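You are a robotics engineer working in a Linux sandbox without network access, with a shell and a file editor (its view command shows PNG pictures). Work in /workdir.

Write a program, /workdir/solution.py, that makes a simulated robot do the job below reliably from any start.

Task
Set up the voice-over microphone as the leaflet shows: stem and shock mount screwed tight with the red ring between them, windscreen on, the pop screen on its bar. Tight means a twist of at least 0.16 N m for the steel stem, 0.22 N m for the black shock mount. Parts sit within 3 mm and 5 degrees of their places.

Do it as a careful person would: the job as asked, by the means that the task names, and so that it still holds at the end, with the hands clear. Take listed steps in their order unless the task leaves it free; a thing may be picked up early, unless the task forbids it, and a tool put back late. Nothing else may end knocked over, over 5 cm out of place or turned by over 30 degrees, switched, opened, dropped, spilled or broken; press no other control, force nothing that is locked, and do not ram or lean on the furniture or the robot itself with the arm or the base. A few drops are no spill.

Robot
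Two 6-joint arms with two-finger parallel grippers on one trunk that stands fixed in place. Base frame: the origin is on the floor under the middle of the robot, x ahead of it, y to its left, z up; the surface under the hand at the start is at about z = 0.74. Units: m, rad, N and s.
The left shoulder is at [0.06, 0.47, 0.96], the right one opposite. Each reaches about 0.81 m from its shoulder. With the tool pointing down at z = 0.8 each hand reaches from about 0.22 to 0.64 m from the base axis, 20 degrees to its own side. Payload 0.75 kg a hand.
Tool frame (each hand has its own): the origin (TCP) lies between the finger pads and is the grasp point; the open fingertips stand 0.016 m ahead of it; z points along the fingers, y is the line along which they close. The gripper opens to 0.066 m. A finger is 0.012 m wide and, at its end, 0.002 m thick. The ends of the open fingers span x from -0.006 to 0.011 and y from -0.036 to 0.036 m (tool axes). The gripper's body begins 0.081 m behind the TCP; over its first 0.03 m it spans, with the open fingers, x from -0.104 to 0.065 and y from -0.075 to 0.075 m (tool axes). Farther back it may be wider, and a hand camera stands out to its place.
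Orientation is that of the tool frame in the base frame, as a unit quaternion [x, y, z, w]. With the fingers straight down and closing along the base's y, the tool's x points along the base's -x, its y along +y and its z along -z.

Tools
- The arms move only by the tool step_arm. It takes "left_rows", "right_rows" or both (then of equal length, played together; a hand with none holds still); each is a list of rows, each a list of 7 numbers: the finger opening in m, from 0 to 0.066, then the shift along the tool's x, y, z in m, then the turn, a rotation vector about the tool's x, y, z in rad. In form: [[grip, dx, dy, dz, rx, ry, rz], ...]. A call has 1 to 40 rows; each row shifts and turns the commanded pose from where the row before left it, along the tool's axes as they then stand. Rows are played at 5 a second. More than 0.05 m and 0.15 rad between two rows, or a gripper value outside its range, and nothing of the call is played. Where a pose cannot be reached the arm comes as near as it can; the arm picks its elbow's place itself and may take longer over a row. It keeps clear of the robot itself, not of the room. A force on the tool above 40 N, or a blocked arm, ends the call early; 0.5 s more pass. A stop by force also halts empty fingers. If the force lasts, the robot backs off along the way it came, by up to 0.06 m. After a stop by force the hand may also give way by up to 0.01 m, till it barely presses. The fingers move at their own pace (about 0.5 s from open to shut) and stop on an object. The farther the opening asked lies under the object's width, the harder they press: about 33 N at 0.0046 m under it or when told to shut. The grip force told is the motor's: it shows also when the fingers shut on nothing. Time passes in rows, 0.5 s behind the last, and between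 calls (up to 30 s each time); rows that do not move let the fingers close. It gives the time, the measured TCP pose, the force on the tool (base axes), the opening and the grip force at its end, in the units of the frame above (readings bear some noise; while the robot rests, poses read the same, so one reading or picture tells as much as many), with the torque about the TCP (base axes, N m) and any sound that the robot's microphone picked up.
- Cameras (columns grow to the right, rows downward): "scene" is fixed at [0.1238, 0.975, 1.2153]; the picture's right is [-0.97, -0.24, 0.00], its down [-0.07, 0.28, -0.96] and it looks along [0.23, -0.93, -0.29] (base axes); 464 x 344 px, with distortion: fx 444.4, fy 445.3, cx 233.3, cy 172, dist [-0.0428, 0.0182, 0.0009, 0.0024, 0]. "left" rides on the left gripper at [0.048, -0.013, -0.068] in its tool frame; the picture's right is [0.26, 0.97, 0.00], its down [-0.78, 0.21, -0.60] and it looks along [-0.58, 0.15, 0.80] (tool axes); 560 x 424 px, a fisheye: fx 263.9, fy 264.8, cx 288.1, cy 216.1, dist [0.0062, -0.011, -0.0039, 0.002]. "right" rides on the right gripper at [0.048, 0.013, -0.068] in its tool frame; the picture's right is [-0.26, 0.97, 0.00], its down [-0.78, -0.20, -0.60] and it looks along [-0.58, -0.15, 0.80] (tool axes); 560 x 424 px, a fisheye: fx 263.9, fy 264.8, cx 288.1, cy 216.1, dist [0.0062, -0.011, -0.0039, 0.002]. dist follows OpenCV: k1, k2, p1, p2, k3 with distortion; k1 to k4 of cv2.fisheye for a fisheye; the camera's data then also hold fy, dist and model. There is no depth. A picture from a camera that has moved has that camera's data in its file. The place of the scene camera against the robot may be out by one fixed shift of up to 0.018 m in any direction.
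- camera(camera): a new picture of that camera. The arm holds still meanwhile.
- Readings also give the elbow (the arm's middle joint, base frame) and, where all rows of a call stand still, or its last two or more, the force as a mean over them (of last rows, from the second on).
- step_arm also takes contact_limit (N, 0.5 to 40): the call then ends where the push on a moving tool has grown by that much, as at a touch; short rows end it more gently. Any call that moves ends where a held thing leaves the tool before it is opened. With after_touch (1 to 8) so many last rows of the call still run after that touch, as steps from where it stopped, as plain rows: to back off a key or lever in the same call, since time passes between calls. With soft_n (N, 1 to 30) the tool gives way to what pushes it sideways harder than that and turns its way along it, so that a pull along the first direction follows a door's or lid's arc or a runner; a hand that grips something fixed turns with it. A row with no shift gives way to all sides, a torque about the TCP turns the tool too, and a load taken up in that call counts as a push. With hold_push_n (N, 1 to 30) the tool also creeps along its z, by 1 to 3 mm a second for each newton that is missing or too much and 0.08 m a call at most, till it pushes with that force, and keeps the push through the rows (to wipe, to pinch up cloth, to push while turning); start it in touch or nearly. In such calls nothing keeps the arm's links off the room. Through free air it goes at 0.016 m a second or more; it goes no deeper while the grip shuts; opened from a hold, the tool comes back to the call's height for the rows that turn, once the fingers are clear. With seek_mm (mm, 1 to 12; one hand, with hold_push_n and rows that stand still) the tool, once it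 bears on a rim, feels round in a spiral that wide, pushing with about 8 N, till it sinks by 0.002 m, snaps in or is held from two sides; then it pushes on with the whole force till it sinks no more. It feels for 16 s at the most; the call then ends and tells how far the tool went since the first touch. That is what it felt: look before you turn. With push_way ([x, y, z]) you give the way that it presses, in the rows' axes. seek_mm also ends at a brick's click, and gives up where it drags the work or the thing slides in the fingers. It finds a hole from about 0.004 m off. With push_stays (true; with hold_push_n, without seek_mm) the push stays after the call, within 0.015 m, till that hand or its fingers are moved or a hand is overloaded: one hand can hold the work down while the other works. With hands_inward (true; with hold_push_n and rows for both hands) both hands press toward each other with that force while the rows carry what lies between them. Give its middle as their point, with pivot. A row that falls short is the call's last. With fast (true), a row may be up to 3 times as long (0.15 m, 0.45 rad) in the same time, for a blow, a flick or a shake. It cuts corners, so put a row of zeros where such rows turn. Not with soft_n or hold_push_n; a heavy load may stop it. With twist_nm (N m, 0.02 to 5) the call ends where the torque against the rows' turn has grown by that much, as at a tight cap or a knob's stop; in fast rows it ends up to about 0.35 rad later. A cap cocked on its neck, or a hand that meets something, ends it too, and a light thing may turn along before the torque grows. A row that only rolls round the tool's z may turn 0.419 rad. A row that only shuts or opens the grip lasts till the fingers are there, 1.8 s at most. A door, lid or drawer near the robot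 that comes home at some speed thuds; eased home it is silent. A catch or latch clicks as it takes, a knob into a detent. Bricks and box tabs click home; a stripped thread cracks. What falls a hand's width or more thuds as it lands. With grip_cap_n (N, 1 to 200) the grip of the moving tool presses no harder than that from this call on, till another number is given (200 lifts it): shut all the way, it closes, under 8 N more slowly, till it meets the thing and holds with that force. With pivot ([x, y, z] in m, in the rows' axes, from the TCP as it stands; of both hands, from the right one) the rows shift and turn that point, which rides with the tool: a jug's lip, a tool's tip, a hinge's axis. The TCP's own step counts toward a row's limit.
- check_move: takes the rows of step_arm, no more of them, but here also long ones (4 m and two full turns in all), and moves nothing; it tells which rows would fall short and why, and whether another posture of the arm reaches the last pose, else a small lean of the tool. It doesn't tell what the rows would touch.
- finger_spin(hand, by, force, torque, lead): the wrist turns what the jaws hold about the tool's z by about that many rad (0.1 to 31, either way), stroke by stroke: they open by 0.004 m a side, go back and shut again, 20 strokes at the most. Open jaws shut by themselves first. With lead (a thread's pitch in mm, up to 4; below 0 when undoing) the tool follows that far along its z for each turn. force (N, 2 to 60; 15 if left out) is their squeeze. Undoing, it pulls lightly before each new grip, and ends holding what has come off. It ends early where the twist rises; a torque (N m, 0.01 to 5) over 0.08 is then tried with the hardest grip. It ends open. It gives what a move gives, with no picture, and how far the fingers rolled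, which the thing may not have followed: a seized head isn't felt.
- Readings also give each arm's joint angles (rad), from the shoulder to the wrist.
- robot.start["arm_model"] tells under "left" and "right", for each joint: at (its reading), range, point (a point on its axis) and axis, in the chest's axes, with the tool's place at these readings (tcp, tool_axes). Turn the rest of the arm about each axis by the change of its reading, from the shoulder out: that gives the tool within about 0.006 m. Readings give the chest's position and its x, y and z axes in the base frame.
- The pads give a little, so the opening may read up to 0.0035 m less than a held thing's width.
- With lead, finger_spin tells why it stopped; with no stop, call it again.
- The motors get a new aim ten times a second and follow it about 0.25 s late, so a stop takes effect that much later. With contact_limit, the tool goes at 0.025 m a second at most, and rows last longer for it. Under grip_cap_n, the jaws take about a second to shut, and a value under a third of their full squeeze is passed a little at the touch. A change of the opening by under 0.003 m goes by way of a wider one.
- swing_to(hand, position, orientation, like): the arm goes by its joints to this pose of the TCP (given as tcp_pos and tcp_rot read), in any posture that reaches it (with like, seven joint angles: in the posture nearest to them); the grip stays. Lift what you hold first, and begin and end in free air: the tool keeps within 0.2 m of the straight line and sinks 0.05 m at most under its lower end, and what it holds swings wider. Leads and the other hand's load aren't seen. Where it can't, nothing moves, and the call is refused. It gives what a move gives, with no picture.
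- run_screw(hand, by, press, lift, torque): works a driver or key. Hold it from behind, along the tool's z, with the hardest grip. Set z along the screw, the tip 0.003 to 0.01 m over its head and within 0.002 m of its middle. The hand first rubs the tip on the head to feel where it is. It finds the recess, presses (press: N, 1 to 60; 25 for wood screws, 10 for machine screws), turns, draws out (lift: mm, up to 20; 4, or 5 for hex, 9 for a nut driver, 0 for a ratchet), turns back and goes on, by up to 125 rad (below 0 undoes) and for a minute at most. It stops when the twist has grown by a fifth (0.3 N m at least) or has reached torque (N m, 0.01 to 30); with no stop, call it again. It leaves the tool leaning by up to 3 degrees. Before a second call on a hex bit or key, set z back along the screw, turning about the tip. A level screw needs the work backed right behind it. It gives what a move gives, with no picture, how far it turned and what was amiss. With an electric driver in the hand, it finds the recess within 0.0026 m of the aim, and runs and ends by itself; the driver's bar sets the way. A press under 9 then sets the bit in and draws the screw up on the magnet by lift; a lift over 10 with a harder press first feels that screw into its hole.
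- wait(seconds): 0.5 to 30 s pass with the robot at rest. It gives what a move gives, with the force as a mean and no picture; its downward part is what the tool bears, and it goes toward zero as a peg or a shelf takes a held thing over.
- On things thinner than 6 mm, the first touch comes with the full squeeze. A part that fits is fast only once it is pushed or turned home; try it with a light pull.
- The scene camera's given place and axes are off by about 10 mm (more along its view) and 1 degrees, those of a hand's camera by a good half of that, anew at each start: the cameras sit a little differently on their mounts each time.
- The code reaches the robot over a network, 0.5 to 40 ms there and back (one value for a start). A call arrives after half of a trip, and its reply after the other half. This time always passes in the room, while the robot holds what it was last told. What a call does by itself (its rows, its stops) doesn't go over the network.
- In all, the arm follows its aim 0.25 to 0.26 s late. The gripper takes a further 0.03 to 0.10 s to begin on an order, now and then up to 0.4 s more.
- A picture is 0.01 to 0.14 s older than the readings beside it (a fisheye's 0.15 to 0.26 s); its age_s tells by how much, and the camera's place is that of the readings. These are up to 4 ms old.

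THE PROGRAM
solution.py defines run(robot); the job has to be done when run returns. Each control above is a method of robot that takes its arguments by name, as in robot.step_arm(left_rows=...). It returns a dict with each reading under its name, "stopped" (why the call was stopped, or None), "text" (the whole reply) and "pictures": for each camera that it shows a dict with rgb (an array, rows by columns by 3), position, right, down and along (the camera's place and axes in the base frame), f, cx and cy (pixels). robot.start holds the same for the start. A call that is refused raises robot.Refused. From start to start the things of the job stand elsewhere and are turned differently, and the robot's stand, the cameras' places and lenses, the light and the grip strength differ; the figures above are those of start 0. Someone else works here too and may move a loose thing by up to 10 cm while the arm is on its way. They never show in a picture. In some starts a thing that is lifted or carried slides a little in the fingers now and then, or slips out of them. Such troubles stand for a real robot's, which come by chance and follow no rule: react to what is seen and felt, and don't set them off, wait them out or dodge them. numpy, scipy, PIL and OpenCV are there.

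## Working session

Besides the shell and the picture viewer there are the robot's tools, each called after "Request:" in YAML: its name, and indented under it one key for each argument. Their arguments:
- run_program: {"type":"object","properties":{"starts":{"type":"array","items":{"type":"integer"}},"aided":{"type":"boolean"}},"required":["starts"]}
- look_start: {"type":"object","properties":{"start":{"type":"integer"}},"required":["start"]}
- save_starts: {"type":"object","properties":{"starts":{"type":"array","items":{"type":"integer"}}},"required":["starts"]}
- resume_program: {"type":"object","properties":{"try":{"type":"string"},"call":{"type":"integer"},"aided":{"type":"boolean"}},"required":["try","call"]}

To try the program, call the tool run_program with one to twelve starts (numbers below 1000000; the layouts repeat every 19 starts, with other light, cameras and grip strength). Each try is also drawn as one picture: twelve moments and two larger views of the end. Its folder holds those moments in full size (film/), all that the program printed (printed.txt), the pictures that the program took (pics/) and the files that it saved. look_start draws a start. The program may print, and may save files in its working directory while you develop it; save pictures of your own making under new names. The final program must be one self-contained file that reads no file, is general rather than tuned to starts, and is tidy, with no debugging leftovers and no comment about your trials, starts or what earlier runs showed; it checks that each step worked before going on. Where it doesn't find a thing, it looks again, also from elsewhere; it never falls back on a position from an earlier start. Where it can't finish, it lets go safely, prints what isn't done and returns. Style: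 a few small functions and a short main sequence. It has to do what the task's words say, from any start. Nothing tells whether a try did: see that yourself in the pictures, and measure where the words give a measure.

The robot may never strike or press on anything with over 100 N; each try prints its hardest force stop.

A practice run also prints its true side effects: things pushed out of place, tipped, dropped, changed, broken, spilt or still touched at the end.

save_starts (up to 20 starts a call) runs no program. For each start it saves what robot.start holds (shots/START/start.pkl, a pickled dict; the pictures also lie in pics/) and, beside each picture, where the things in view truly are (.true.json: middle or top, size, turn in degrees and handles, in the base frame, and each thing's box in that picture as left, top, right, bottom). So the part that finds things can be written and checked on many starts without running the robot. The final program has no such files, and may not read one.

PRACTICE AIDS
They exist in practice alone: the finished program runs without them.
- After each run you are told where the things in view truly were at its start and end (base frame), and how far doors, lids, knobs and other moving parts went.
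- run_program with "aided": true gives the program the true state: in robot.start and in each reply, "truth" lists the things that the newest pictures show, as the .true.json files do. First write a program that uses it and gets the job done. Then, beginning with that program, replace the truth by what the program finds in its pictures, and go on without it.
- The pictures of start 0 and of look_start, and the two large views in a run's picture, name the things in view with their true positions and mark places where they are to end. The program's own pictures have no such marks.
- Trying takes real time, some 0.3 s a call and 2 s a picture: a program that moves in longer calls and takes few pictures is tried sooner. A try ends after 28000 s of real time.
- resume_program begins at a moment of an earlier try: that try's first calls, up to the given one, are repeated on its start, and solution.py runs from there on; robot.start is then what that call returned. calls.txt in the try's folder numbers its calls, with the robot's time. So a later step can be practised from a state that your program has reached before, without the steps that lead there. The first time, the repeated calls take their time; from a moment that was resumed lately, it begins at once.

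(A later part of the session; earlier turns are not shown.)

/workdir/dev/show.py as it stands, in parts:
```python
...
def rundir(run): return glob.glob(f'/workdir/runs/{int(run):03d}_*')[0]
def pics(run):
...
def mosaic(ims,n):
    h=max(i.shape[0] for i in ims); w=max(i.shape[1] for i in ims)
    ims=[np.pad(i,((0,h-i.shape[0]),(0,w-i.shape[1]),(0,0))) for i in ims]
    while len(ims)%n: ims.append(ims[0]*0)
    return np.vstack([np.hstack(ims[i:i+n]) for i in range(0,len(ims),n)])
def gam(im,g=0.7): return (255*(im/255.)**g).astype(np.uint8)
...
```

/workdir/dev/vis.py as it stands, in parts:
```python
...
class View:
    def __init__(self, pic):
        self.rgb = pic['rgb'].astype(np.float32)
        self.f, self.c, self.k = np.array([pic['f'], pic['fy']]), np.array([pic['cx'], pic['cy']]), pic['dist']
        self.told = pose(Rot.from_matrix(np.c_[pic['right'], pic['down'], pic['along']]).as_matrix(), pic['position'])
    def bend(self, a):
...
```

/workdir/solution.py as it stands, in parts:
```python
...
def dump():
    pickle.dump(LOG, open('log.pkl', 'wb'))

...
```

View /workdir/pics/v.png

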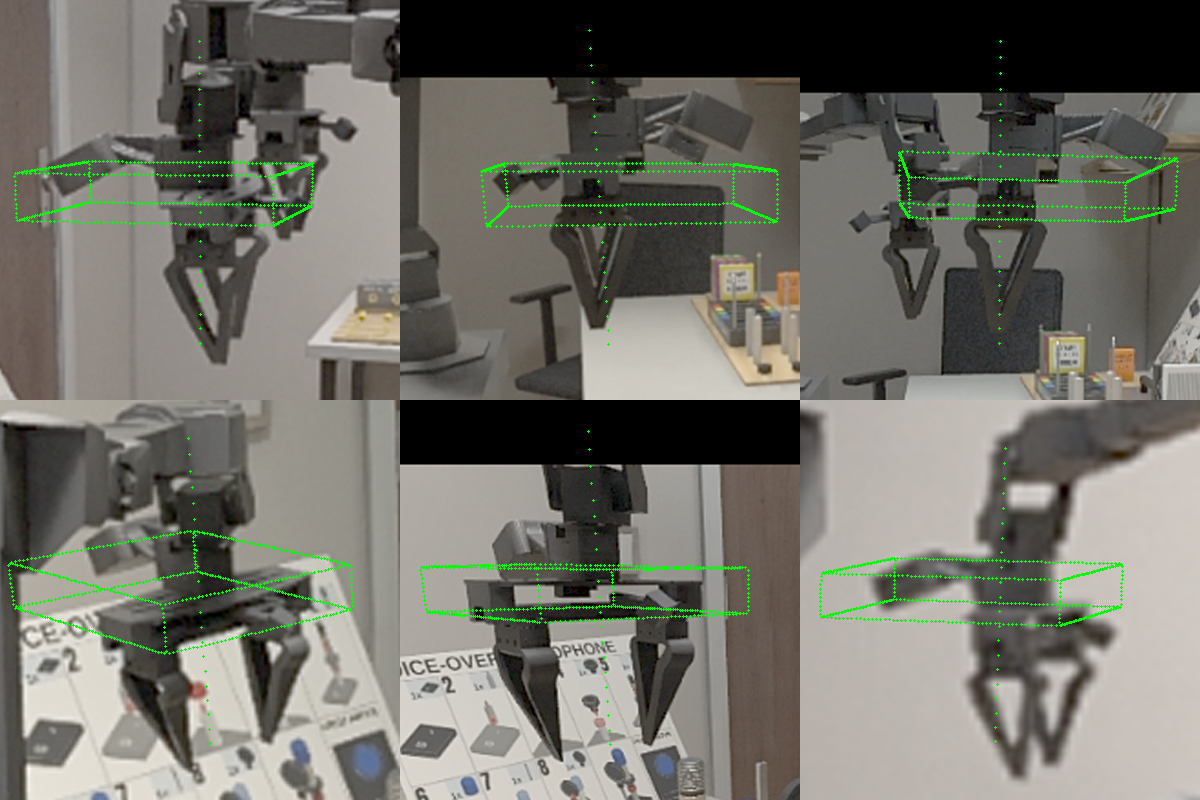

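```bash
mkdir -p /workdir/src; cd /workdir/src; cat > a_geom.py <<'EOF'
"""Assemble the voice-over microphone in the order of its leaflet.

All places are in the board's frame: its origin lies under the middle of the foot, on the
board's top. The hand cameras find that frame, and each part in it, by fitting the parts'
outlines to the edges in their pictures. Each fit also corrects the arm's readings.
"""
import itertools

import cv2
import numpy as np
from scipy.spatial.transform import Rotation


class Failed(Exception):
    """A step did not work out."""


# ---------------------------------------------------------------- poses

def pose(R=np.eye(3), p=(0, 0, 0)):
    T = np.eye(4)
    T[:3, :3], T[:3, 3] = R, p
    return T


def shift(x=0.0, y=0.0, z=0.0):
    return pose(p=(x, y, z))


def turn(axis, angle):
    i, j = {"x": (1, 2), "y": (2, 0), "z": (0, 1)}[axis]
    T = np.eye(4)
    T[i, i] = T[j, j] = np.cos(angle)
    T[j, i], T[i, j] = np.sin(angle), -np.sin(angle)
    return T


def twist(v):
    return pose(cv2.Rodrigues(np.array(v[3:], float))[0], v[:3])


def untwist(T):
    return np.r_[T[:3, 3], Rotation.from_matrix(T[:3, :3]).as_rotvec()]


def inv(T):
    return pose(T[:3, :3].T, -T[:3, :3].T @ T[:3, 3])


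def at(T, points):
    """Points carried by a pose, or by each of a stack of poses."""
    return np.asarray(points) @ np.swapaxes(T[..., :3, :3], -1, -2) + T[..., None, :3, 3]


def length(v):
    return np.linalg.norm(v, axis=-1)


def unit(v):
    return v / (length(v)[..., None] + 1e-12)


def lean(T):
    """Degrees between a pose's z and the vertical."""
    return np.degrees(np.arccos(np.clip(T[2, 2], -1, 1)))


def grid(*axes):
    return np.array(list(itertools.product(*axes)))


# ---------------------------------------------------------------- shapes

def segment(a, b, gap):
    """Rows of point and direction along a straight edge."""
    a, b = np.array(a, float), np.array(b, float)
    n = max(2, int(length(b - a) / gap))
    return np.c_[a + np.outer((np.arange(n) + 0.7) / (n + 0.4), b - a), np.tile(unit(b - a), (n, 1))]


class Solid:
    """A block (two widths) or a rod (one) between two heights, given in mm.

    `marks` names the edges that show: t for top, b for bottom, s for sides. A hole has only
    its rim and hides nothing.
    """

    def __init__(self, width, z0, z1, marks="tbs", T=np.eye(4), gap=2.0, hole=False):
        self.round = np.isscalar(width)
        self.lo = np.r_[-np.ones(2) * width / 2, z0] / 1000
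        self.hi = np.r_[np.ones(2) * width / 2, z1] / 1000
        self.marks, self.T, self.gap, self.hole = marks, T, gap / 1000, hole

    def moved(self, T):
        other = object.__new__(Solid)
        other.__dict__.update(self.__dict__, T=T @ self.T)
        return other

    def edges(self, eye):
        eye, r = at(inv(self.T), eye)[0], self.hi[0]
        levels = [z for z, mark in ((self.lo[2], "b"), (self.hi[2], "t")) if mark in self.marks]
        if self.round:
            a = np.arange(0, 2 * np.pi, self.gap / r)
            c, s = np.cos(a), np.sin(a)
            rows = [np.c_[r * c, r * s, z + 0 * a, -s, c, 0 * a] for z in levels]
            a = np.arctan2(eye[1], eye[0]) + np.array([-1, 1]) * np.arccos(r / max(r, length(eye[:2])))
            corners = r * np.c_[np.cos(a), np.sin(a)]
        else:
            corners = self.hi[:2] * [[1, 1], [-1, 1], [-1, -1], [1, -1]]
            rows = [segment([*corners[i - 1], z], [*corners[i], z], self.gap) for z in levels for i in range(4)]
        if "s" in self.marks:
            rows += [segment([*c, self.lo[2]], [*c, self.hi[2]], self.gap) for c in corners]
        E = np.vstack(rows + [np.zeros((0, 6))])
        return np.c_[at(self.T, E[:, :3]), E[:, 3:] @ self.T[:3, :3].T]

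    def hides(self, eye, points, grow):
        eye = at(inv(self.T), eye)[0]
        d = at(inv(self.T), points) - eye + 1e-12
        a, b = (self.lo - grow - eye) / d, (self.hi + grow - eye) / d
        enter, leave = np.minimum(a, b).max(1), np.maximum(a, b).min(1)
        if self.round:
            A, B = (d[:, :2] ** 2).sum(1), d[:, :2] @ eye[:2]
            root = np.sqrt(np.maximum(B * B - A * (eye[:2] @ eye[:2] - (self.hi[0] + grow) ** 2), 0))
            enter, leave = np.maximum(enter, (-B - root) / A), np.minimum(leave, (-B + root) / A)
        return (np.maximum(enter, 0) < np.minimum(leave, 1)) & (not self.hole)

    def distance(self, points):
        p = at(inv(self.T), points)
        d = np.maximum(self.lo - p, p - self.hi)
        if self.round:
            d = np.c_[length(p[:, :2]) - self.hi[0], d[:, 2]]
        return length(np.maximum(d, 0)) + np.minimum(d.max(1), 0)


def placed(shape, T):
    return [solid.moved(T) for solid in shape]


def outline(solids, eye, blockers=()):
    """The edges of the solids that can be seen from the eye."""
    E = np.vstack([solid.edges(eye) for solid in solids])
    for group, grow in ((solids, -5e-5), (blockers, 1.5e-3)):
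        for solid in group:
            E = E[~solid.hides(eye, E[:, :3], grow)]
    return E


STUD, SOCKET = shift(0.030), shift(-0.042)
MIC_HOLDER, BAR_HOLDER = shift(0.060, -0.115), shift(-0.070, -0.110)
BOARD = [Solid((238.6, 499.6), -9, 0, "t", gap=8), Solid((139.4, 109.4), 0, 19.5, gap=3),
         Solid((17.4, 23.4), 19.5, 27.4, T=SOCKET), Solid((7.2, 13.1), 27, 27.5, "t", SOCKET, hole=True),
         Solid(8, 19.5, 30, "", STUD), Solid((25.7, 31.7), 0, 21.5, T=BAR_HOLDER, gap=4),
         Solid(47.6, 0, 15.7, T=MIC_HOLDER, gap=4)]
DISC = shift(z=0.070) @ turn("y", np.pi / 2)
SHAPES = {
    "stem": [Solid(24.8, 0, 60), Solid(7.6, 60, 80.5, "ts")],
    "ring": [Solid(37.8, 0, 12), Solid(8.9, 11, 12.1, "t", hole=True)],
    "mount": [Solid(24.8, 0, 18, "bs"), Solid(40, 18, 42), Solid(59.8, 30, 42, gap=2.5),
              Solid(32.7, 41, 42.1, "t", hole=True)],
    "microphone": [Solid(32, 0, 88, gap=2.5), Solid(31, 88, 123, "s", gap=2.5), Solid(25, 123, 130, "")],
    "windscreen": [Solid(49.6, 0, 44, "bs"), Solid(44, 44, 53, ""), Solid(30, 53, 58, "")],
    "bar": [Solid((5.6, 11.6), 0, 149.7, gap=2.5)],
    "pop screen": [Solid((15.4, 21.4), 0, 28, "bs"), Solid(87.7, -6, 6, T=DISC, gap=3)],
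}


EOF
cat > b_vision.py <<'EOF'
# ---------------------------------------------------------------- pictures

# One finger in the tool's frame, in mm from its pad: sharp edges, and slices (x0, x1, y0, y1, z).
FINGER_EDGES = np.array([[[1.5, 0.5, 17.2], [-18.0, 5.2, -44.0]], [[1.5, 0.5, 17.2], [11.0, 0.1, 16.2]],
                         [[11.0, 1.5, 16.2], [17.5, 22.5, -28.0]]]) / 1000
FINGER_SLICES = np.array([[0.5, 11.5, -0.5, 2.5, 18], [-15, 20, 3, 27, -33], [-22, 27, 4, 33, -45],
                          [-22, 25, 5, 35, -58], [-15, 22, 5, 45, -85]]) / 1000


class View:
    """One picture of a hand's fisheye camera."""

    def __init__(self, picture):
        rgb = picture["rgb"].astype(np.float32)
        self.rgb = rgb * np.float32(190 / max(np.percentile(rgb.mean(2), 95), 40))
        self.focal = np.array([picture["f"], picture["fy"]])
        self.centre = np.array([picture["cx"], picture["cy"]])
        self.dist = picture["dist"]
        axes = Rotation.from_matrix(np.c_[picture["right"], picture["down"], picture["along"]])
        self.told = pose(axes.as_matrix(), picture["position"])
        self.free = np.zeros(rgb.shape[:2], np.uint8)
        cv2.circle(self.free, tuple(int(c) for c in self.centre), int(1.04 * self.focal[0]), 1, -1)
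        cv2.rectangle(self.free, (0, 0), (rgb.shape[1] - 1, rgb.shape[0] - 1), 0, 6)

    def project(self, X):
        r = np.hypot(X[..., 0], X[..., 1]) + 1e-12
        a = np.arctan2(r, X[..., 2])
        bent = a * np.polyval([*self.dist[::-1], 1], np.minimum(a, 1.25) ** 2)
        return X[..., :2] * (bent / r)[..., None] * self.focal + self.centre

    def mask_fingers(self, mount, width):
        for side, i in itertools.product((1, -1), range(len(FINGER_SLICES) - 1)):
            corners = np.vstack([grid(s[:2], side * (s[2:4] + width / 2), s[4:]) for s in FINGER_SLICES[i:i + 2]])
            points = (corners[:, None] + corners).reshape(-1, 3) / 2
            hull = cv2.convexHull(self.project(at(inv(mount), points)).astype(np.int32))
            cv2.fillConvexPoly(self.free, hull, 0)
            cv2.polylines(self.free, [hull], True, 0, 5)

    def lookup(self, image, px):
        ij = np.clip(px + 0.5, 0, np.array(image.shape[1::-1]) - 1).astype(int)
        return image[ij[..., 1], ij[..., 0]]

    def trace(self, T, E):
        """Where edge points show in the picture, and the edge's normal there."""
        px = self.project(at(T, E[:, :3]))
        return px, unit(self.project(at(T, E[:, :3] + 1e-4 * E[:, 3:])) - px)[..., ::-1] * [1, -1]

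    def steps(self, px, normal, span):
        """Offsets and weights of the clearest colour steps along each normal."""
        s = np.arange(-span - 1, span + 1.01, 0.5)
        profile = 0
        for along in (-1.2, 0, 1.2):
            xy = (px + along * normal[:, ::-1] * [-1, 1])[:, None] + s[:, None] * normal[:, None]
            profile = profile + cv2.remap(self.rgb, xy.astype(np.float32), None, cv2.INTER_CUBIC) / 3
        change = profile[:, 2:] - profile[:, :-2]
        g = np.sqrt(change.mean(2) ** 2 + 4 * change.var(2))
        a, b, c = g[:, :-2], g[:, 1:-1], g[:, 2:]
        offset = s[2:-2] + np.clip(0.25 * (a - c) / np.minimum(a - 2 * b + c, -1e-6), -0.5, 0.5)
        strength = ((b >= a) & (b > c)) * np.maximum(b - 2.5, 0)
        best = np.argsort(-strength, axis=1)[:, :int(2 + span / 6)]
        return np.take_along_axis(offset, best, 1), np.take_along_axis(strength / (strength + 5), best, 1)

    def tint(self, name):
        """How strongly each pixel has a kind of colour, from 0 to 1."""
        r, g, b = np.moveaxis(cv2.GaussianBlur(self.rgb, (0, 0), 0.8), 2, 0)
        total = r + g + b + 30
        value = {"wood": lambda: ((r - b) / total - 0.04) * 12, "red": lambda: ((r - g) / total - 0.12) * 8,
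                 "blue": lambda: ((b - r) / total - 0.08) * 8, "dark": lambda: (360 - total) / 160,
                 "any": lambda: np.log(total / 40) / 3}[name]()
        return np.clip(value, 0, 1)


def scan(view, image, E, poses, width, full):
    """For each candidate pose, the share of the edges across which the image changes by `full`."""
    scores = []
    for chunk in np.array_split(poses, 1 + len(poses) * len(E) // 200000):
        px, normal = view.trace(chunk, E)
        change = abs(view.lookup(image, px + width * normal) - view.lookup(image, px - width * normal))
        seen = view.lookup(view.free, px)
        scores.append((np.minimum(change / full, 1) * seen).sum(1) / (seen.sum(1) + 0.25 * len(E)))
    return np.concatenate(scores)


class Fit:
    """Lays an outline on a picture's edges.

    The outline's pose in the camera is `guess @ twist(spread @ u)`, with u held near zero by
    a unit normal prior. `edges(eye)` gives the outline as seen from a point. `share` tells how
    much of it lies on edges in the end, and `info` how firmly the picture fixes u.
    """
    NOISE = 1.0

    def __init__(self, view, edges, guess, spread):
        self.view, self.edges, self.guess, self.spread = view, edges, guess, spread
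        self.u = np.zeros(spread.shape[1])
        self.share, self.count, self.info = 0.0, 0, np.zeros((len(self.u),) * 2)
        for width in (1.0, 0.25, 0, 0):
            self.improve(width)
        self.change = twist(spread @ self.u)

    def improve(self, width):
        view, k = self.view, len(self.u)
        T = self.guess @ twist(self.spread @ self.u)
        E = self.edges(inv(T)[:3, 3])
        E = E[view.lookup(view.free, view.project(at(T, E[:, :3]))) > 0]
        if len(E) < 12:
            return
        px, normal = view.trace(T, E)
        nudged = np.array([self.guess @ twist(self.spread @ (self.u + 1e-3 * e)) for e in np.eye(k)])
        J = ((view.project(at(nudged, E[:, :3])) - px) * normal).sum(2).T * 1e3
        span = np.clip(np.ceil(2.5 * width * np.percentile(length(J), 90)), 2, 36)
        offsets, weights = view.steps(px, normal, span)
        du = np.random.default_rng(0).normal(size=(80 if span > 3 else 1, k)) * width
        du[0] = 0
        for scale in np.geomspace(max(span / 4, 1), 0.6, 9):
            moved = du @ J.T
            fits = weights / (1 + ((offsets - moved[..., None]) / scale) ** 2) ** 1.5
            w = fits.max(2)
            aim = offsets[np.arange(len(E)), fits.argmax(2)]
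            info = (w[:, None] * J.T) @ J / self.NOISE ** 2
            du = np.linalg.solve(info + np.eye(k), ((w * aim) @ J / self.NOISE ** 2 - self.u)[..., None])[..., 0]
        best = np.argmax(w.sum(1) - 0.5 * length(self.u + du) ** 2)
        self.u, self.info, self.count = self.u + du[best], info[best], len(E)
        self.share = np.mean(((abs(offsets - moved[best, :, None]) < 1.1) & (weights > 0.2)).any(1))


def finger_outline(width):
    return np.vstack([segment(*((edge + [0, width / 2, 0]) * [1, side, 1]), 0.0012)
                      for edge in FINGER_EDGES for side in (1, -1)])


def find_mount(views, widths, told):
    """The camera's true pose on the hand, from where the fingers show in its pictures."""
    offsets = np.arange(-0.018, 0.0181, 0.0015)
    poses = np.array([inv(told) @ shift(*v) for v in grid(offsets, offsets, offsets)])
    score = sum(scan(view, view.tint("dark"), finger_outline(width)[::3], poses, 4, 0.5)
                for view, width in zip(views, widths))
    guess, spread = poses[score.argmax()], np.diag([0.002] * 3 + [0.012] * 3)
    fits = [Fit(view, lambda eye, w=width: finger_outline(w), guess, spread) for view, width in zip(views, widths)]
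    fits = [fit for fit in fits if fit.share > 0.55]
    if not fits:
        raise Failed("the fingers are not recognised in the hand's camera")
    u = np.linalg.solve(np.eye(6) + sum(f.info for f in fits), sum((f.info + np.eye(6)) @ f.u for f in fits))
    return inv(guess @ twist(spread @ u))


EOF
cd ../dev; cat > lib.py <<'EOF'
import glob,pickle,json,sys,time
for _f in sorted(glob.glob('/workdir/src/[a-y]_*.py')): exec(compile(open(_f).read(),_f,'exec'))
from show import *
np.set_printoptions(linewidth=200,suppress=True)
def overlay(view,TE,sc=1.5,mask=True):
    im=gam(np.clip(view.rgb[:,:,::-1],0,255))
    if mask: im[cv2.morphologyEx(view.free,cv2.MORPH_GRADIENT,np.ones((2,2)))>0]=(255,0,255)
    im=cv2.resize(im,None,fx=sc,fy=sc,interpolation=cv2.INTER_CUBIC)
    for (T,E),col in zip(TE,[(0,255,0),(0,255,255),(255,255,0),(0,0,255),(255,0,0)]*3):
        for p in view.project(at(T,E[:,:3])): cv2.circle(im,tuple((((p+.5)*sc-.5)*16).astype(int).tolist()),12,col,-1,cv2.LINE_AA,4)
    return im[::-1,::-1].copy()
def toolpose(d,side): return pose(Rotation.from_quat(d[side+'_tcp_rot']).as_matrix(),d[side+'_tcp_pos'])
EOF
cat > fing3.py <<'EOF'
import lib
from lib import *
sets=[]
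for s in range(20):
    d=pickle.load(open(f'../shots/{s}/start.pkl','rb'))
    for side in ('left','right'):
        v=View(d['pictures'][side]); told=inv(toolpose(d,side))@v.told; V=[v]; W=[.066]
        if s==1:
            V+=[View(p) for n,c,p in pics(5)[:8] if c==side][:3]; W+=[.066,.045,.025]
        try: sets.append([V,W,told,find_mount(V,W,told),side,s])
        except Failed: print('fail',s,side)
F=lib.FINGER_EDGES
for it in range(8):
    H=np.eye(18)*3e5; b=np.zeros(18); parts=[]
    for S in sets:
        V,W,told,M=S[:4]; Js,Gs,Os,Ws=[],[],[],[]
        for v,w in zip(V,W):
            T=inv(M); E=finger_outline(w); px,n=v.trace(T,E); o,wt=v.steps(px,n,3); o,wt=o[:,0],wt[:,0]*v.lookup(v.free,px)
            Js.append(np.stack([((v.project(at(inv(M@twist(e*1e-6)),E[:,:3]))-px)*n).sum(1)/1e-6 for e in np.eye(6)],1)); G=[]
            for k in range(18):
                F.flat[k]+=1e-9; G.append(((v.project(at(T,finger_outline(w)[:,:3]))-px)*n).sum(1)/1e-9); F.flat[k]-=1e-9
            Gs.append(np.stack(G,1)); Os.append(o); Ws.append(wt/(1+(o/(1.5 if it<3 else .6))**2))
        J,G,o,w=np.vstack(Js),np.vstack(Gs),np.concatenate(Os),np.concatenate(Ws)
        Pi=np.diag(1/np.array([.004]*3+[.007]*3)**2)
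        A=np.linalg.inv(J.T@(J*w[:,None])+Pi); Bm=J.T@(G*w[:,None]); r=J.T@(w*o)-Pi@untwist(inv(told)@M)
        H+=G.T@(G*w[:,None])-Bm.T@A@Bm; b+=G.T@(w*o)-Bm.T@A@r; parts.append((A,Bm,r,np.median(abs(o[w>.05]))))
    x=np.linalg.solve(H,b); F+=x.reshape(F.shape)
    for S,(A,Bm,r,_) in zip(sets,parts): S[3]=S[3]@twist(A@(r-Bm@x))
print(np.round([p[3] for p in parts],2)); print((F*1e3).round(2).tolist())
U=np.array([untwist(inv(S[2])@S[3]) for S in sets])*1e3; print(U.mean(0).round(1),U.std(0).round(1),abs(U).max(0).round(1)); print([u.round(1) for u,S in zip(U,sets) if S[5]==1])
ims=[]
for S in sets:
    if S[5]==1:
        for k in (1,3):
            S[0][k].mask_fingers(S[3],S[1][k]); ims.append(overlay(S[0][k],[(inv(S[3]),finger_outline(S[1][k]))],1.2))
cv2.imwrite('../pics/v.png',mosaic(ims,2))
EOF
time python3 fing3.py
```

```text
fail 4 right
[0.1  0.09 0.09 0.09 0.07 0.12 0.09 0.2  0.09 0.08 0.09 0.09 0.23 0.08 0.07 0.08 0.24 0.08 0.08 0.07 0.08 0.08 0.12 0.08 0.1  0.07 0.1  0.08 0.09 0.11 0.11 0.13 0.08 0.07 0.08 0.09 0.09 0.07 0.08]
[[[-1.97, -0.2, 18.31], [-23.9, 5.87, -42.02]], [[1.95, -0.09, 16.86], [11.83, 0.2, 17.54]], [[7.37, 2.64, 16.16], [16.39, 21.71, -28.47]]]
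[-0.5 -0.  -0.  -0.1  2.6 -0.1] [3.4 3.7 7.6 5.3 6.3 7.2] [ 9.6  7.9 17.8 10.5 20.  14.6]
[array([-2.8, -3.3, -5.5,  4.1,  8.1,  8.2]), array([ 0.2,  7.1,  8.5,  0.6, -2.4,  7.8])]
real	0m20.238s
user	0m18.443s
sys	0m0.764s
```

View /workdir/pics/v.png

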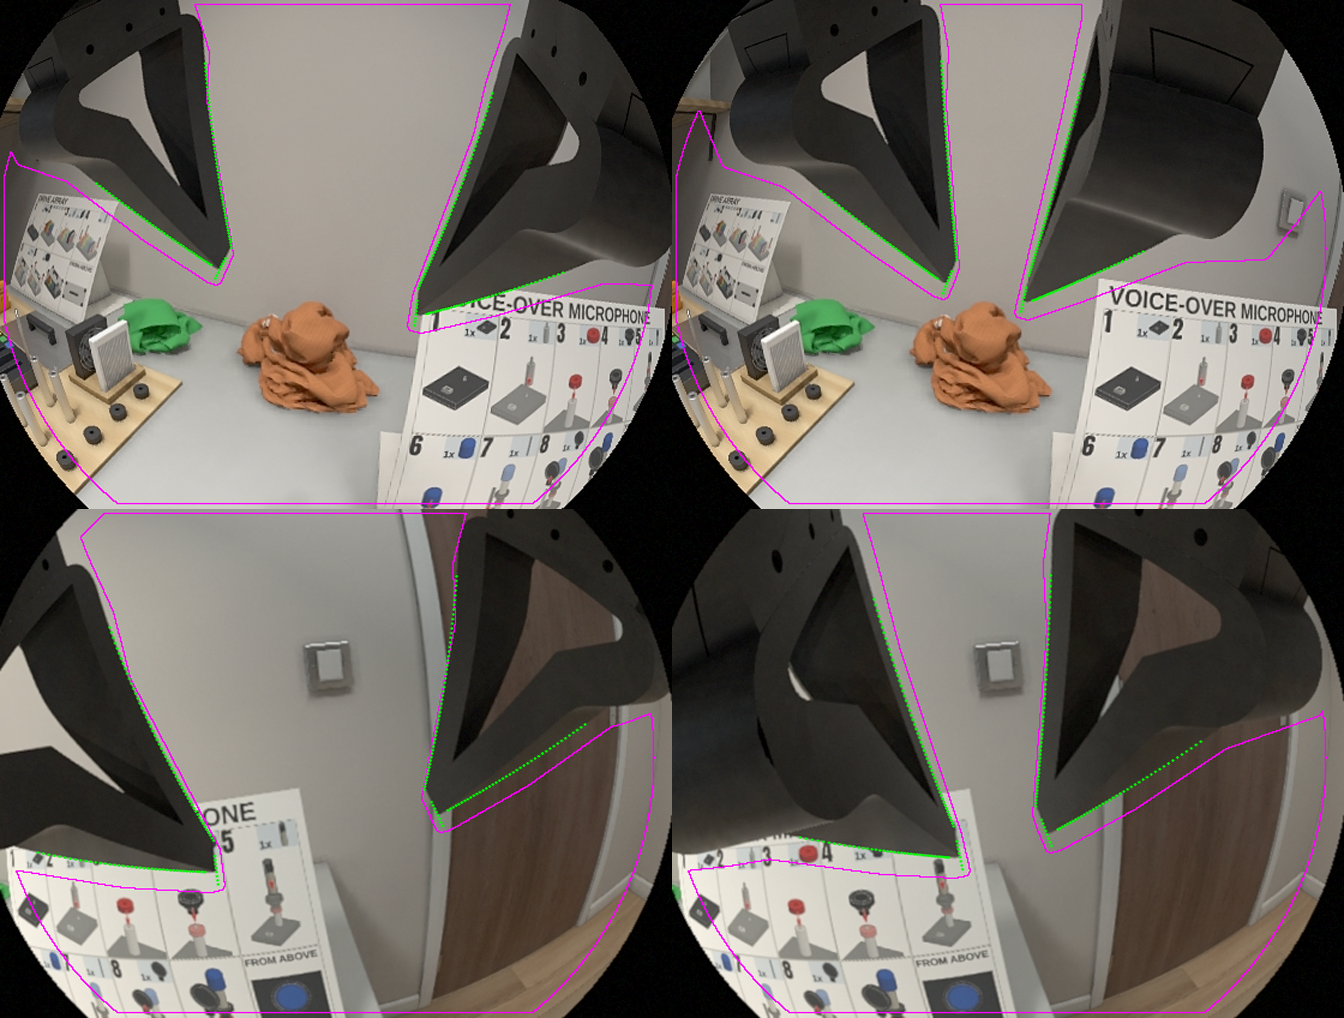

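```bash
cd /workdir/src; python3 - <<'EOF'
import re
s=open('b_vision.py').read()
a=s.index('FINGER_EDGES ='); b=s.index('class View')
s=s[:a]+'''FINGER_EDGES = np.array([[[-2.65, 0.0, 16.4], [-23.9, 5.87, -42.0]], [[-2.0, -0.2, 16.6], [7.2, 0.06, 17.2]],
                         [[7.37, 2.64, 16.16], [16.39, 21.71, -28.47]]]) / 1000
FINGER_SLICES = np.array([[-3, 8, -0.5, 2.5, 17.5], [-21, 18, 4, 24, -33], [-26, 26, 5, 32, -45],
                          [-25, 25, 5, 35, -58], [-17, 22, 5, 45, -85]]) / 1000


'''+s[b:]
s=s.replace('''    offsets = np.arange(-0.018, 0.0181, 0.0015)
    poses = np.array([inv(told) @ shift(*v) for v in grid(offsets, offsets, offsets)])
''','''    across, along = np.linspace(-0.015, 0.015, 25), np.linspace(-0.027, 0.027, 28)
    poses = np.array([shift(*v) @ inv(told) for v in grid(across, across, along)])
''').replace('int(1.04 * self.focal[0])','int(1.03 * self.focal[0])')
open('b_vision.py','w').write(s)
EOF
cat > c_arm.py <<'EOF'
# ---------------------------------------------------------------- arms

OPEN = 0.066
UPPER, CRANK, FORE, HAND = 0.3, 0.05955, 0.3, 0.1998
BOARD_TOP = 0.749


class Chain:
    """The six joints of one arm."""

    def __init__(self, start, side):
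        self.sign = start["arm_model"][side]["axis"][0][2]
        self.shoulder = np.add(start["chest position"], start["arm_model"][side]["point"][1])

    def links(self, q):
        steps = [shift(*self.shoulder) @ turn("z", self.sign * q[0]), turn("y", q[1]),
                 shift(CRANK, 0, UPPER) @ turn("y", q[2]), shift(z=FORE) @ turn("z", self.sign * q[3]),
                 turn("y", q[4]), shift(z=HAND) @ turn("z", self.sign * q[5])]
        return list(itertools.accumulate(steps, np.matmul))

    def forward(self, q):
        return self.links(q)[-1]

    def jacobian(self, q):
        links = self.links(q)
        axes = [T[:3, 1] if i in (1, 2, 4) else self.sign * T[:3, 2] for i, T in enumerate(links)]
        return np.array([np.r_[np.cross(a, links[-1][:3, 3] - T[:3, 3]), a] for a, T in zip(axes, links)]).T

    def wrist(self, T):
        return T[:3, 3] - HAND * T[:3, 2] - self.shoulder

    def inverse(self, T):
        w, upper = self.wrist(T), np.hypot(UPPER, CRANK)
        d = min(length(w), upper + FORE - 1e-4)
        heading, pitch = np.arctan2(w[1], w[0]), np.arctan2(length(w[:2]), w[2])
        a = pitch - np.arccos((upper ** 2 + d * d - FORE ** 2) / (2 * upper * d)) - np.arctan2(CRANK, UPPER)
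        b = pitch + np.arccos((FORE ** 2 + d * d - upper ** 2) / (2 * FORE * d))
        M = (turn("z", heading) @ turn("y", b)).T @ T
        return np.array([self.sign * heading, a, b - a, self.sign * np.arctan2(M[1, 2], M[0, 2]),
                         np.arccos(np.clip(M[2, 2], -1, 1)), self.sign * np.arctan2(M[2, 1], -M[2, 0])])


class Calibration:
    """A Kalman filter for where the fingers truly are over the board at given joint readings.

    Its state: the board's place and heading, six joint offsets, the sag of three joints, the
    fingers' offset on the wrist, and a remainder that holds only near the last picture's place.
    """
    SPREAD = np.r_[0.02, 0.02, 0.004, 0.05, [0.025] * 6, [0.006] * 3, [0.001] * 3, [0.007] * 3,
                   [0.0007] * 3, [0.002] * 3]

    def __init__(self, chain, x, y, heading):
        self.chain, self.last = chain, np.zeros(6)
        self.state = np.r_[x, y, BOARD_TOP, heading, np.zeros(21)]
        self.cov = np.diag(self.SPREAD ** 2)

    def terms(self, q, s):
        sag = np.sin([q[1] + 0.2, q[1] + q[2], q[1] + q[2] + q[4] * np.cos(q[3])])
        offsets = s[4:10] + [0, s[10] * (sag[0] + sag[1] / 2), s[11] * (sag[1] + sag[2] / 3), 0, s[12] * sag[2], 0]
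        return shift(*s[:3]) @ turn("z", s[3]), offsets, twist(s[13:19] + s[19:])

    def tool(self, q, state=None):
        board, offsets, fingers = self.terms(q, self.state if state is None else state)
        return inv(board) @ self.chain.forward(q + offsets) @ fingers

    def joints(self, T):
        board, offsets, fingers = self.terms(self.last, self.state)
        q = self.chain.inverse(board @ T @ inv(fingers))
        return q - self.terms(q - offsets, self.state)[1]

    def correct(self, q, mount, view, edges):
        """Fits the known outlines in a picture and learns from it, if they fit."""
        keep = np.exp(-0.02 - length((q - self.last) * [4, 4, 3, 1, 1, 1]))
        fade = np.r_[np.ones(19), np.full(6, keep)]
        state = self.state * fade
        cov = self.cov * np.outer(fade, fade) + np.diag(self.SPREAD ** 2 * (1 - fade ** 2))
        camera = self.tool(q, state) @ mount
        A = np.array([untwist(camera @ inv(self.tool(q, state + 1e-5 * e) @ mount)) for e in np.eye(25)]).T * 1e5
        spread = np.linalg.cholesky(A @ cov @ A.T)
        fit = Fit(view, edges, inv(camera), spread)
        if fit.share < 0.55 or fit.count < 30:
            return False
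        gain = cov @ A.T @ np.linalg.inv(spread).T
        self.state, self.last = state + gain @ fit.u, q
        self.cov = cov - gain @ (np.eye(6) - np.linalg.inv(np.eye(6) + fit.info)) @ gain.T
        return True


def between(A, B, step, angle):
    """Evenly spaced poses on the straight way from A to B, without A."""
    d = untwist(inv(A) @ B)
    n = int(max(length(d[:3]) / step, length(d[3:]) / angle)) + 1
    return [A @ twist(d * (i + 1) / n) for i in range(n)]


class Hand:
    """One arm with its gripper and camera."""

    def __init__(self, robot, side):
        self.robot, self.side, self.chain = robot, side, Chain(robot.start, side)
        self.read(robot.start)
        self.aim, self.grip, self.trim = self.reading, OPEN, np.zeros(6)
        self.mount = inv(self.reading) @ View(robot.start["pictures"][side]).told
        self.calibration = Calibration(self.chain, 0, 0, 0)

    def read(self, reply):
        side = self.side
        self.reply, self.width = reply, reply[side + "_width"]
        self.reading = pose(Rotation.from_quat(reply[side + "_tcp_rot"]).as_matrix(), reply[side + "_tcp_pos"])
        self.q = self.chain.inverse(self.reading)

    @property
    def tool(self):
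        return self.calibration.tool(self.q)

    def play(self, aims, **options):
        """Sends the commanded pose through these poses of the base frame, one a row."""
        for i in range(0, len(aims), 40):
            part = [self.aim] + aims[i:i + 40]
            rows = [[self.grip, *untwist(inv(A) @ B).tolist()] for A, B in zip(part, part[1:])]
            self.read(self.robot.step_arm(**{self.side + "_rows": rows}, **options))
            self.aim = part[-1]
            if self.reply["stopped"] or "short" in self.reply["text"]:
                self.aim = self.reading
                return False
        return True

    def move(self, *poses, step=0.03, angle=0.13, **options):
        way = [self.calibration.tool(self.chain.inverse(self.aim) - self.trim)]
        for T in poses:
            way += between(way[-1], T, step, angle)
        return self.play([self.chain.forward(self.calibration.joints(T) + self.trim) for T in way[1:]], **options)

    def set_grip(self, width):
        self.grip = width
        self.play([self.aim])

    def picture(self):
        self.read(self.robot.wait(seconds=0.5))
        return View(self.robot.camera(camera=self.side)["pictures"][self.side])


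def stance(heading, tilt):
    """The tool pointing down, then leant forward by `tilt` toward `heading` (degrees)."""
    return turn("z", np.radians(heading)) @ turn("y", np.radians(180 - tilt))


def find_board(hand, view):
    """The board's rough place and heading in the base frame."""
    guesses = grid(np.arange(0.26, 0.64, 0.008), np.arange(-0.26, 0.2, 0.008), np.radians(np.arange(-18, 19, 3)))
    camera = inv(hand.reading @ hand.mount)
    poses = np.array([camera @ shift(x, y, BOARD_TOP) @ turn("z", a) for x, y, a in guesses])
    E = outline(BOARD[:2], np.array([0, 0, 1.0]))[::4]
    return guesses[scan(view, view.tint("wood"), E, poses, 9, 0.7).argmax()]


EOF
cd ../dev; cat > hooks.py <<'EOF'

# ---- dev hooks
import pickle as _pk, traceback as _tb, sys as _sys, time as _time
np.set_printoptions(linewidth=200, suppress=True)
_LOG = {'calls': [], 'fits': [], 'npic': 0}
_OUT = open('dbg.txt', 'w')
def dbg(*a):
    print(f"[{len(_LOG['calls'])} p{_LOG['npic']-1} {_LOG.get('t', 0):.0f}s]", *a, file=_OUT, flush=True)
class _Proxy:
    def __init__(s, r): s._r = r; s.start = r.start; s.Refused = r.Refused
    def __getattr__(s, n):
        def f(**kw):
            r = getattr(s._r, n)(**kw)
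            _LOG['npic'] += len(r.get('pictures', {})); _LOG['t'] = r.get('time_s', _LOG.get('t', 0))
            _LOG['calls'].append((n, kw, {k: v for k, v in r.items() if k != 'pictures'}))
            extra = [l for l in r['text'].split('\n') if not l.startswith(('time_s', 'left_', 'right_', 'chest', 'taken', 'stops so far')) and 'joints allow' not in l]
            if extra: dbg('  <<', n, ' | '.join(extra)[:400])
            return r
        return f
_fit0 = Fit.__init__
def _fit(self, view, edges, guess, spread, *a, **k):
    _fit0(self, view, edges, guess, spread, *a, **k)
    T = guess @ self.change; fr = _sys._getframe(1); tag = fr.f_code.co_name + ':' + str(fr.f_locals.get('name', ''))
    _LOG['fits'].append(dict(pic=getattr(view, 'idx', -1), tag=tag, T=T, E=edges(inv(T)[:3, 3]).astype(np.float32), guess=guess, spread=spread, share=self.share, free=np.packbits(view.free)))
    dbg(f'  fit {tag} share {self.share:.2f} n {self.count} |u| {length(self.u):.1f} d', (spread @ self.u * 1e3).round(1))
Fit.__init__ = _fit
_view0 = View.__init__
def _view(self, *a):
    _view0(self, *a); self.idx = _LOG['npic'] - 1
View.__init__ = _view
def mm(T): return np.r_[(T[:3, 3] * 1e3).round(2), np.degrees(untwist(T)[3:]).round(2)]
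_run0 = run
def run(robot):
    try:
        _run0(_Proxy(robot))
    except BaseException:
        dbg(_tb.format_exc()); raise
    finally:
        dbg('cpu', _time.process_time()); _pk.dump(_LOG, open('log.pkl', 'wb'))
EOF
cat > ../mk.sh <<'EOF'
#!/bin/bash
# mk.sh [main file] : dev build with hooks
cd /workdir; cat src/[a-y]_*.py ${1:-src/z_main.py} dev/hooks.py > solution.py; python3 -m py_compile solution.py
EOF
chmod +x ../mk.sh
cat > ov.py <<'EOF'
from lib import *
# ov.py RUN idxlist ncols scale [crop x0,y0,x1,y1 in flipped picture]
run=sys.argv[1]; P=pics(run); L=pickle.load(open(rundir(run)+'/log.pkl','rb')); sc=float(sys.argv[4]); ims=[]
for i in eval(sys.argv[2]):
    if P[i][1]=='scene': ims.append(cv2.resize(gam(P[i][2]['rgb'][:,:,::-1]),None,fx=sc*1.2,fy=sc*1.2,interpolation=cv2.INTER_CUBIC)); continue
    v=View(P[i][2]); F=[f for f in L['fits'] if f['pic']==i%len(P)]
    if F: v.free=np.unpackbits(F[-1]['free']).reshape(v.free.shape)
    im=overlay(v,[(f['T'],f['E']) for f in F],sc,False)
    if len(sys.argv)>5: x0,y0,x1,y1=[int(c*sc) for c in eval(sys.argv[5])]; im=im[y0:y1,x0:x1].copy()
    cv2.putText(im,f'{i} '+' '.join(f"{f['tag']} {f['share']:.2f}" for f in F),(5,14),0,0.45,(0,255,255),1); ims.append(im)
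cv2.imwrite('/workdir/pics/v.png',mosaic(ims,int(sys.argv[3])))
EOF
cat > t1.py <<'EOF'
def run(robot):
    L = Hand(robot, 'left'); R = Hand(robot, 'right')
    R.move(shift(0.3, -0.4, 0.3) @ stance(30, 0))
    L.move(shift(0.40, 0.08, 0.27) @ stance(-45, -5))
    v1 = L.picture(); L.set_grip(0.045); v2 = L.picture(); w2 = L.width; L.set_grip(OPEN)
    L.mount = find_mount([v1, v2], [OPEN, w2], L.mount)
    v1.mask_fingers(L.mount, OPEN)
    b = find_board(L, v1); dbg(b)
    L.calibration = Calibration(L.chain, *b)
    fixed = BOARD + placed(SHAPES['microphone'], MIC_HOLDER)
    def look():
        v = L.picture(); v.mask_fingers(L.mount, L.width)
        T0 = L.tool
        L.calibration.correct(L.q, L.mount, v, lambda eye: outline(fixed, eye))
        dbg('moved by', ((L.tool - T0)[:3, 3] * 1e3).round(2)); return v
    look()
    for p, az, t in (((0, 0.1, 0.2), -70, 15), ((-0.03, 0.1, 0.14), -30, 10), ((0.03, 0.0, 0.12), -75, 30), ((0.03, 0.0, 0.08), -65, 30)):
        L.move(shift(*p) @ stance(az, t)); look()
    dbg(L.calibration.state.round(4))
    q0 = L.chain.inverse(L.aim)
    for j, st, n in ((0, .001, 8), (1, .003, 8), (2, .0015, 8), (4, .002, 8)):
        out = []
        for k in list(range(1, n)) + list(range(n, -n, -1)) + list(range(-n, 1)):
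            q = q0.copy(); q[j] += k * st
            L.play([L.chain.forward(q)]); out.append((k * st * 1e3, (L.q - q0)[j] * 1e3))
            if j == 0 and len(out) < 9: look(); dbg(mm(L.tool))
        dbg(j, ' '.join(f'{a:.1f}:{b:.1f}' for a, b in out))
EOF
../mk.sh dev/t1.py
```

```text
(no output)
```

Request:
run_program:
  starts: [3]
  aided: true

```text
start 3: the program ran to its end; ended at 120 s after 166 calls; force stops 0; side effects: none; picture: runs/006_start3/film.png
truly, at the start (base frame, m): red damper ring middle [0.34, 0.139, 0.755], turned 19.0 degrees; silver microphone middle [0.475, -0.145, 0.814], turned -90.0 degrees; blue windscreen middle [0.465, -0.225, 0.778], turned -90.0 degrees; flat steel bar middle [0.345, -0.14, 0.824], turned -90.0 degrees; round pop screen middle [0.355, -0.215, 0.806], turned -90.0 degrees; steel stem middle [0.345, 0.08, 0.789], turned -90.0 degrees; black shock mount middle [0.471, 0.108, 0.77], turned 6.0 degrees; microphone foot middle [0.415, -0.03, 0.764], turned -90.0 degrees; microphone parts board middle [0.415, -0.03, 0.755], turned -90.0 degrees; microphone leaflet middle [0.657, -0.077, 0.873], turned -90.0 degrees
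truly, at the end (base frame, m): red damper ring middle [0.34, 0.139, 0.755], turned 19.0 degrees; silver microphone middle [0.475, -0.145, 0.814], turned -90.0 degrees; blue windscreen middle [0.465, -0.225, 0.778], turned -90.0 degrees; flat steel bar middle [0.345, -0.14, 0.824], turned -90.0 degrees; round pop screen middle [0.355, -0.215, 0.806], turned -90.0 degrees; steel stem middle [0.345, 0.08, 0.789], turned -90.0 degrees; black shock mount middle [0.471, 0.108, 0.77], turned 6.0 degrees; microphone foot middle [0.415, -0.03, 0.764], turned -90.0 degrees; microphone parts board middle [0.415, -0.03, 0.755], turned -90.0 degrees; microphone leaflet middle [0.657, -0.077, 0.873], turned -90.0 degrees
```

```bash
cd /workdir; cat runs/006*/dbg.txt
```

```text
[8 p1 8s]   fit find_mount: share 0.99 n 200 |u| 0.8 d [ 0.9 -0.5 -0.9  3.9 -1.7 -0.6]
[8 p1 8s]   fit find_mount: share 0.93 n 200 |u| 0.9 d [ 0.9 -0.5 -0.9  5.8 -3.4  1.7]
[8 p1 8s] [ 0.42  -0.028  0.   ]
[10 p2 10s]   fit correct: share 0.99 n 523 |u| 1.4 d [  5.4   3.8  -5.3  23.1 -21.   35.9]
[10 p2 10s] moved by [4.26 3.2  3.29]
[13 p3 13s]   fit correct: share 0.97 n 549 |u| 1.3 d [-1.1 -2.   1.  -1.7  7.   1. ]
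[13 p3 13s] moved by [-0.15  1.71 -0.88]
[16 p4 16s]   fit correct: share 0.99 n 470 |u| 1.3 d [ 0.5  0.4  0.3 -1.4  2.9  0.7]
[16 p4 16s] moved by [-0.78 -0.78 -0.08]
[19 p5 19s]   fit correct: share 0.95 n 453 |u| 1.0 d [-0.9 -0.7  0.7 -0.1  2.7 -0.6]
[19 p5 19s] moved by [ 0.79  0.66 -0.43]
[22 p6 21s]   fit correct: share 0.96 n 447 |u| 0.9 d [-0.   0.3  0.5  0.6  0.3 -0. ]
[22 p6 21s] moved by [-0.01 -0.24 -0.37]
[22 p6 21s] [ 0.4145 -0.0321  0.7475  0.0003 -0.0058 -0.0022  0.0013  0.0248 -0.0021 -0.033   0.      0.0007 -0.0021  0.0009 -0.0001 -0.0004  0.0036 -0.0032  0.0026  0.0002 -0.0001  0.0004 -0.0003 -0.0006
  0.0002]
[25 p7 23s]   fit correct: share 0.95 n 452 |u| 0.7 d [ 0.1 -0.  -0.  -0.2 -0.2 -0.1]
[25 p7 23s] moved by [-0.11 -0.01  0.05]
[25 p7 23s] [ 31.7   -2.32  84.39  82.26 128.72 -22.72]
[28 p8 24s]   fit correct: share 0.97 n 453 |u| 1.3 d [ 0.2  0.   0.1  0.1 -0.5 -0. ]
[28 p8 24s] moved by [-0.12 -0.03 -0.12]
[28 p8 24s] [ 31.38  -2.15  83.87  82.26 128.76 -22.6 ]
[31 p9 26s]   fit correct: share 0.96 n 454 |u| 1.4 d [-0.2  0.  -0.  -0.1  0.2  0.2]
[31 p9 26s] moved by [ 0.2  -0.04  0.03]
[31 p9 26s] [ 31.38  -1.89  83.3   82.16 128.96 -22.6 ]
[34 p10 28s]   fit correct: share 0.96 n 455 |u| 1.0 d [ 0.1 -0.1  0.  -0.3  0.   0.3]
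[34 p10 28s] moved by [-0.09  0.11  0.  ]
[34 p10 28s] [ 30.39  -2.49  82.8   82.19 128.97 -22.58]
[37 p11 30s]   fit correct: share 0.96 n 460 |u| 0.7 d [-0.   0.1  0.   0.3 -0.   0.2]
[37 p11 30s] moved by [ 0.02 -0.08 -0.02]
[37 p11 30s] [ 30.2   -2.37  82.47  82.27 129.07 -22.47]
[40 p12 31s]   fit correct: share 0.96 n 461 |u| 1.2 d [ 0.1  0.  -0.2  0.  -0.2  0.3]
[40 p12 31s] moved by [-0.11 -0.03  0.16]
[40 p12 31s] [ 29.09  -3.    81.93  82.28 129.07 -22.49]
[43 p13 33s]   fit correct: share 0.96 n 461 |u| 0.6 d [ 0.  -0.1  0.  -0.1 -0.1  0.1]
[43 p13 33s] moved by [ 0.01  0.08 -0.04]
[43 p13 33s] [ 29.    -2.92  81.69  82.29 129.08 -22.49]
[46 p14 35s]   fit correct: share 0.96 n 465 |u| 1.5 d [-0.2  0.   0.  -0.1  0.3 -0.4]
[46 p14 35s] moved by [ 0.21 -0.02  0.01]
[46 p14 35s] [ 28.2   -2.95  81.19  82.76 128.95 -22.32]
[70 p14 52s] 0 1.0:-2.6 2.0:-2.0 3.0:-1.8 4.0:-0.2 5.0:0.1 6.0:2.4 7.0:2.6 8.0:4.1 7.0:4.5 6.0:4.9 5.0:4.8 4.0:4.8 3.0:4.9 2.0:4.9 1.0:2.9 0.0:1.9 -1.0:2.0 -2.0:-0.7 -3.0:-1.1 -4.0:-3.5 -5.0:-3.5 -6.0:-3.5 -7.0:-5.7 -8.0:-5.6 -7.0:-5.8 -6.0:-5.1 -5.0:-5.4 -4.0:-5.2 -3.0:-5.3 -2.0:-4.3 -1.0:-3.8 0.0:-1.9
[102 p14 74s] 1 3.0:3.7 6.0:3.6 9.0:5.3 12.0:7.1 15.0:11.5 18.0:12.7 21.0:15.4 24.0:18.7 21.0:20.9 18.0:20.6 15.0:21.0 12.0:21.2 9.0:21.2 6.0:21.0 3.0:21.1 0.0:22.0 -3.0:20.5 -6.0:20.4 -9.0:20.0 -12.0:19.4 -15.0:15.2 -18.0:15.9 -21.0:7.4 -24.0:5.6 -21.0:5.2 -18.0:4.2 -15.0:3.6 -12.0:4.0 -9.0:4.5 -6.0:4.2 -3.0:4.3 0.0:3.4
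[134 p14 97s] 2 1.5:-7.0 3.0:-7.7 4.5:-8.4 6.0:-6.5 7.5:-5.5 9.0:2.1 10.5:1.3 12.0:1.2 10.5:1.8 9.0:1.8 7.5:1.8 6.0:3.0 4.5:-0.0 3.0:-1.8 1.5:-2.2 0.0:-0.3 -1.5:-2.0 -3.0:-9.3 -4.5:-9.4 -6.0:-10.5 -7.5:-9.3 -9.0:-9.9 -10.5:-12.3 -12.0:-13.4 -10.5:-13.9 -9.0:-14.8 -7.5:-11.3 -6.0:-10.6 -4.5:-8.8 -3.0:-10.8 -1.5:-11.5 0.0:-10.5
[166 p14 120s] 4 2.0:8.4 4.0:9.2 6.0:10.2 8.0:15.0 10.0:14.8 12.0:14.6 14.0:15.8 16.0:15.6 14.0:14.9 12.0:21.5 10.0:21.6 8.0:22.0 6.0:13.3 4.0:13.1 2.0:12.3 0.0:10.6 -2.0:11.1 -4.0:3.3 -6.0:2.8 -8.0:2.9 -10.0:3.4 -12.0:-5.9 -14.0:-5.7 -16.0:-5.7 -14.0:-5.4 -12.0:-5.2 -10.0:-5.6 -8.0:-1.3 -6.0:1.3 -4.0:0.9 -2.0:0.9 0.0:-2.3
[166 p14 120s] cpu 3.31440526
```

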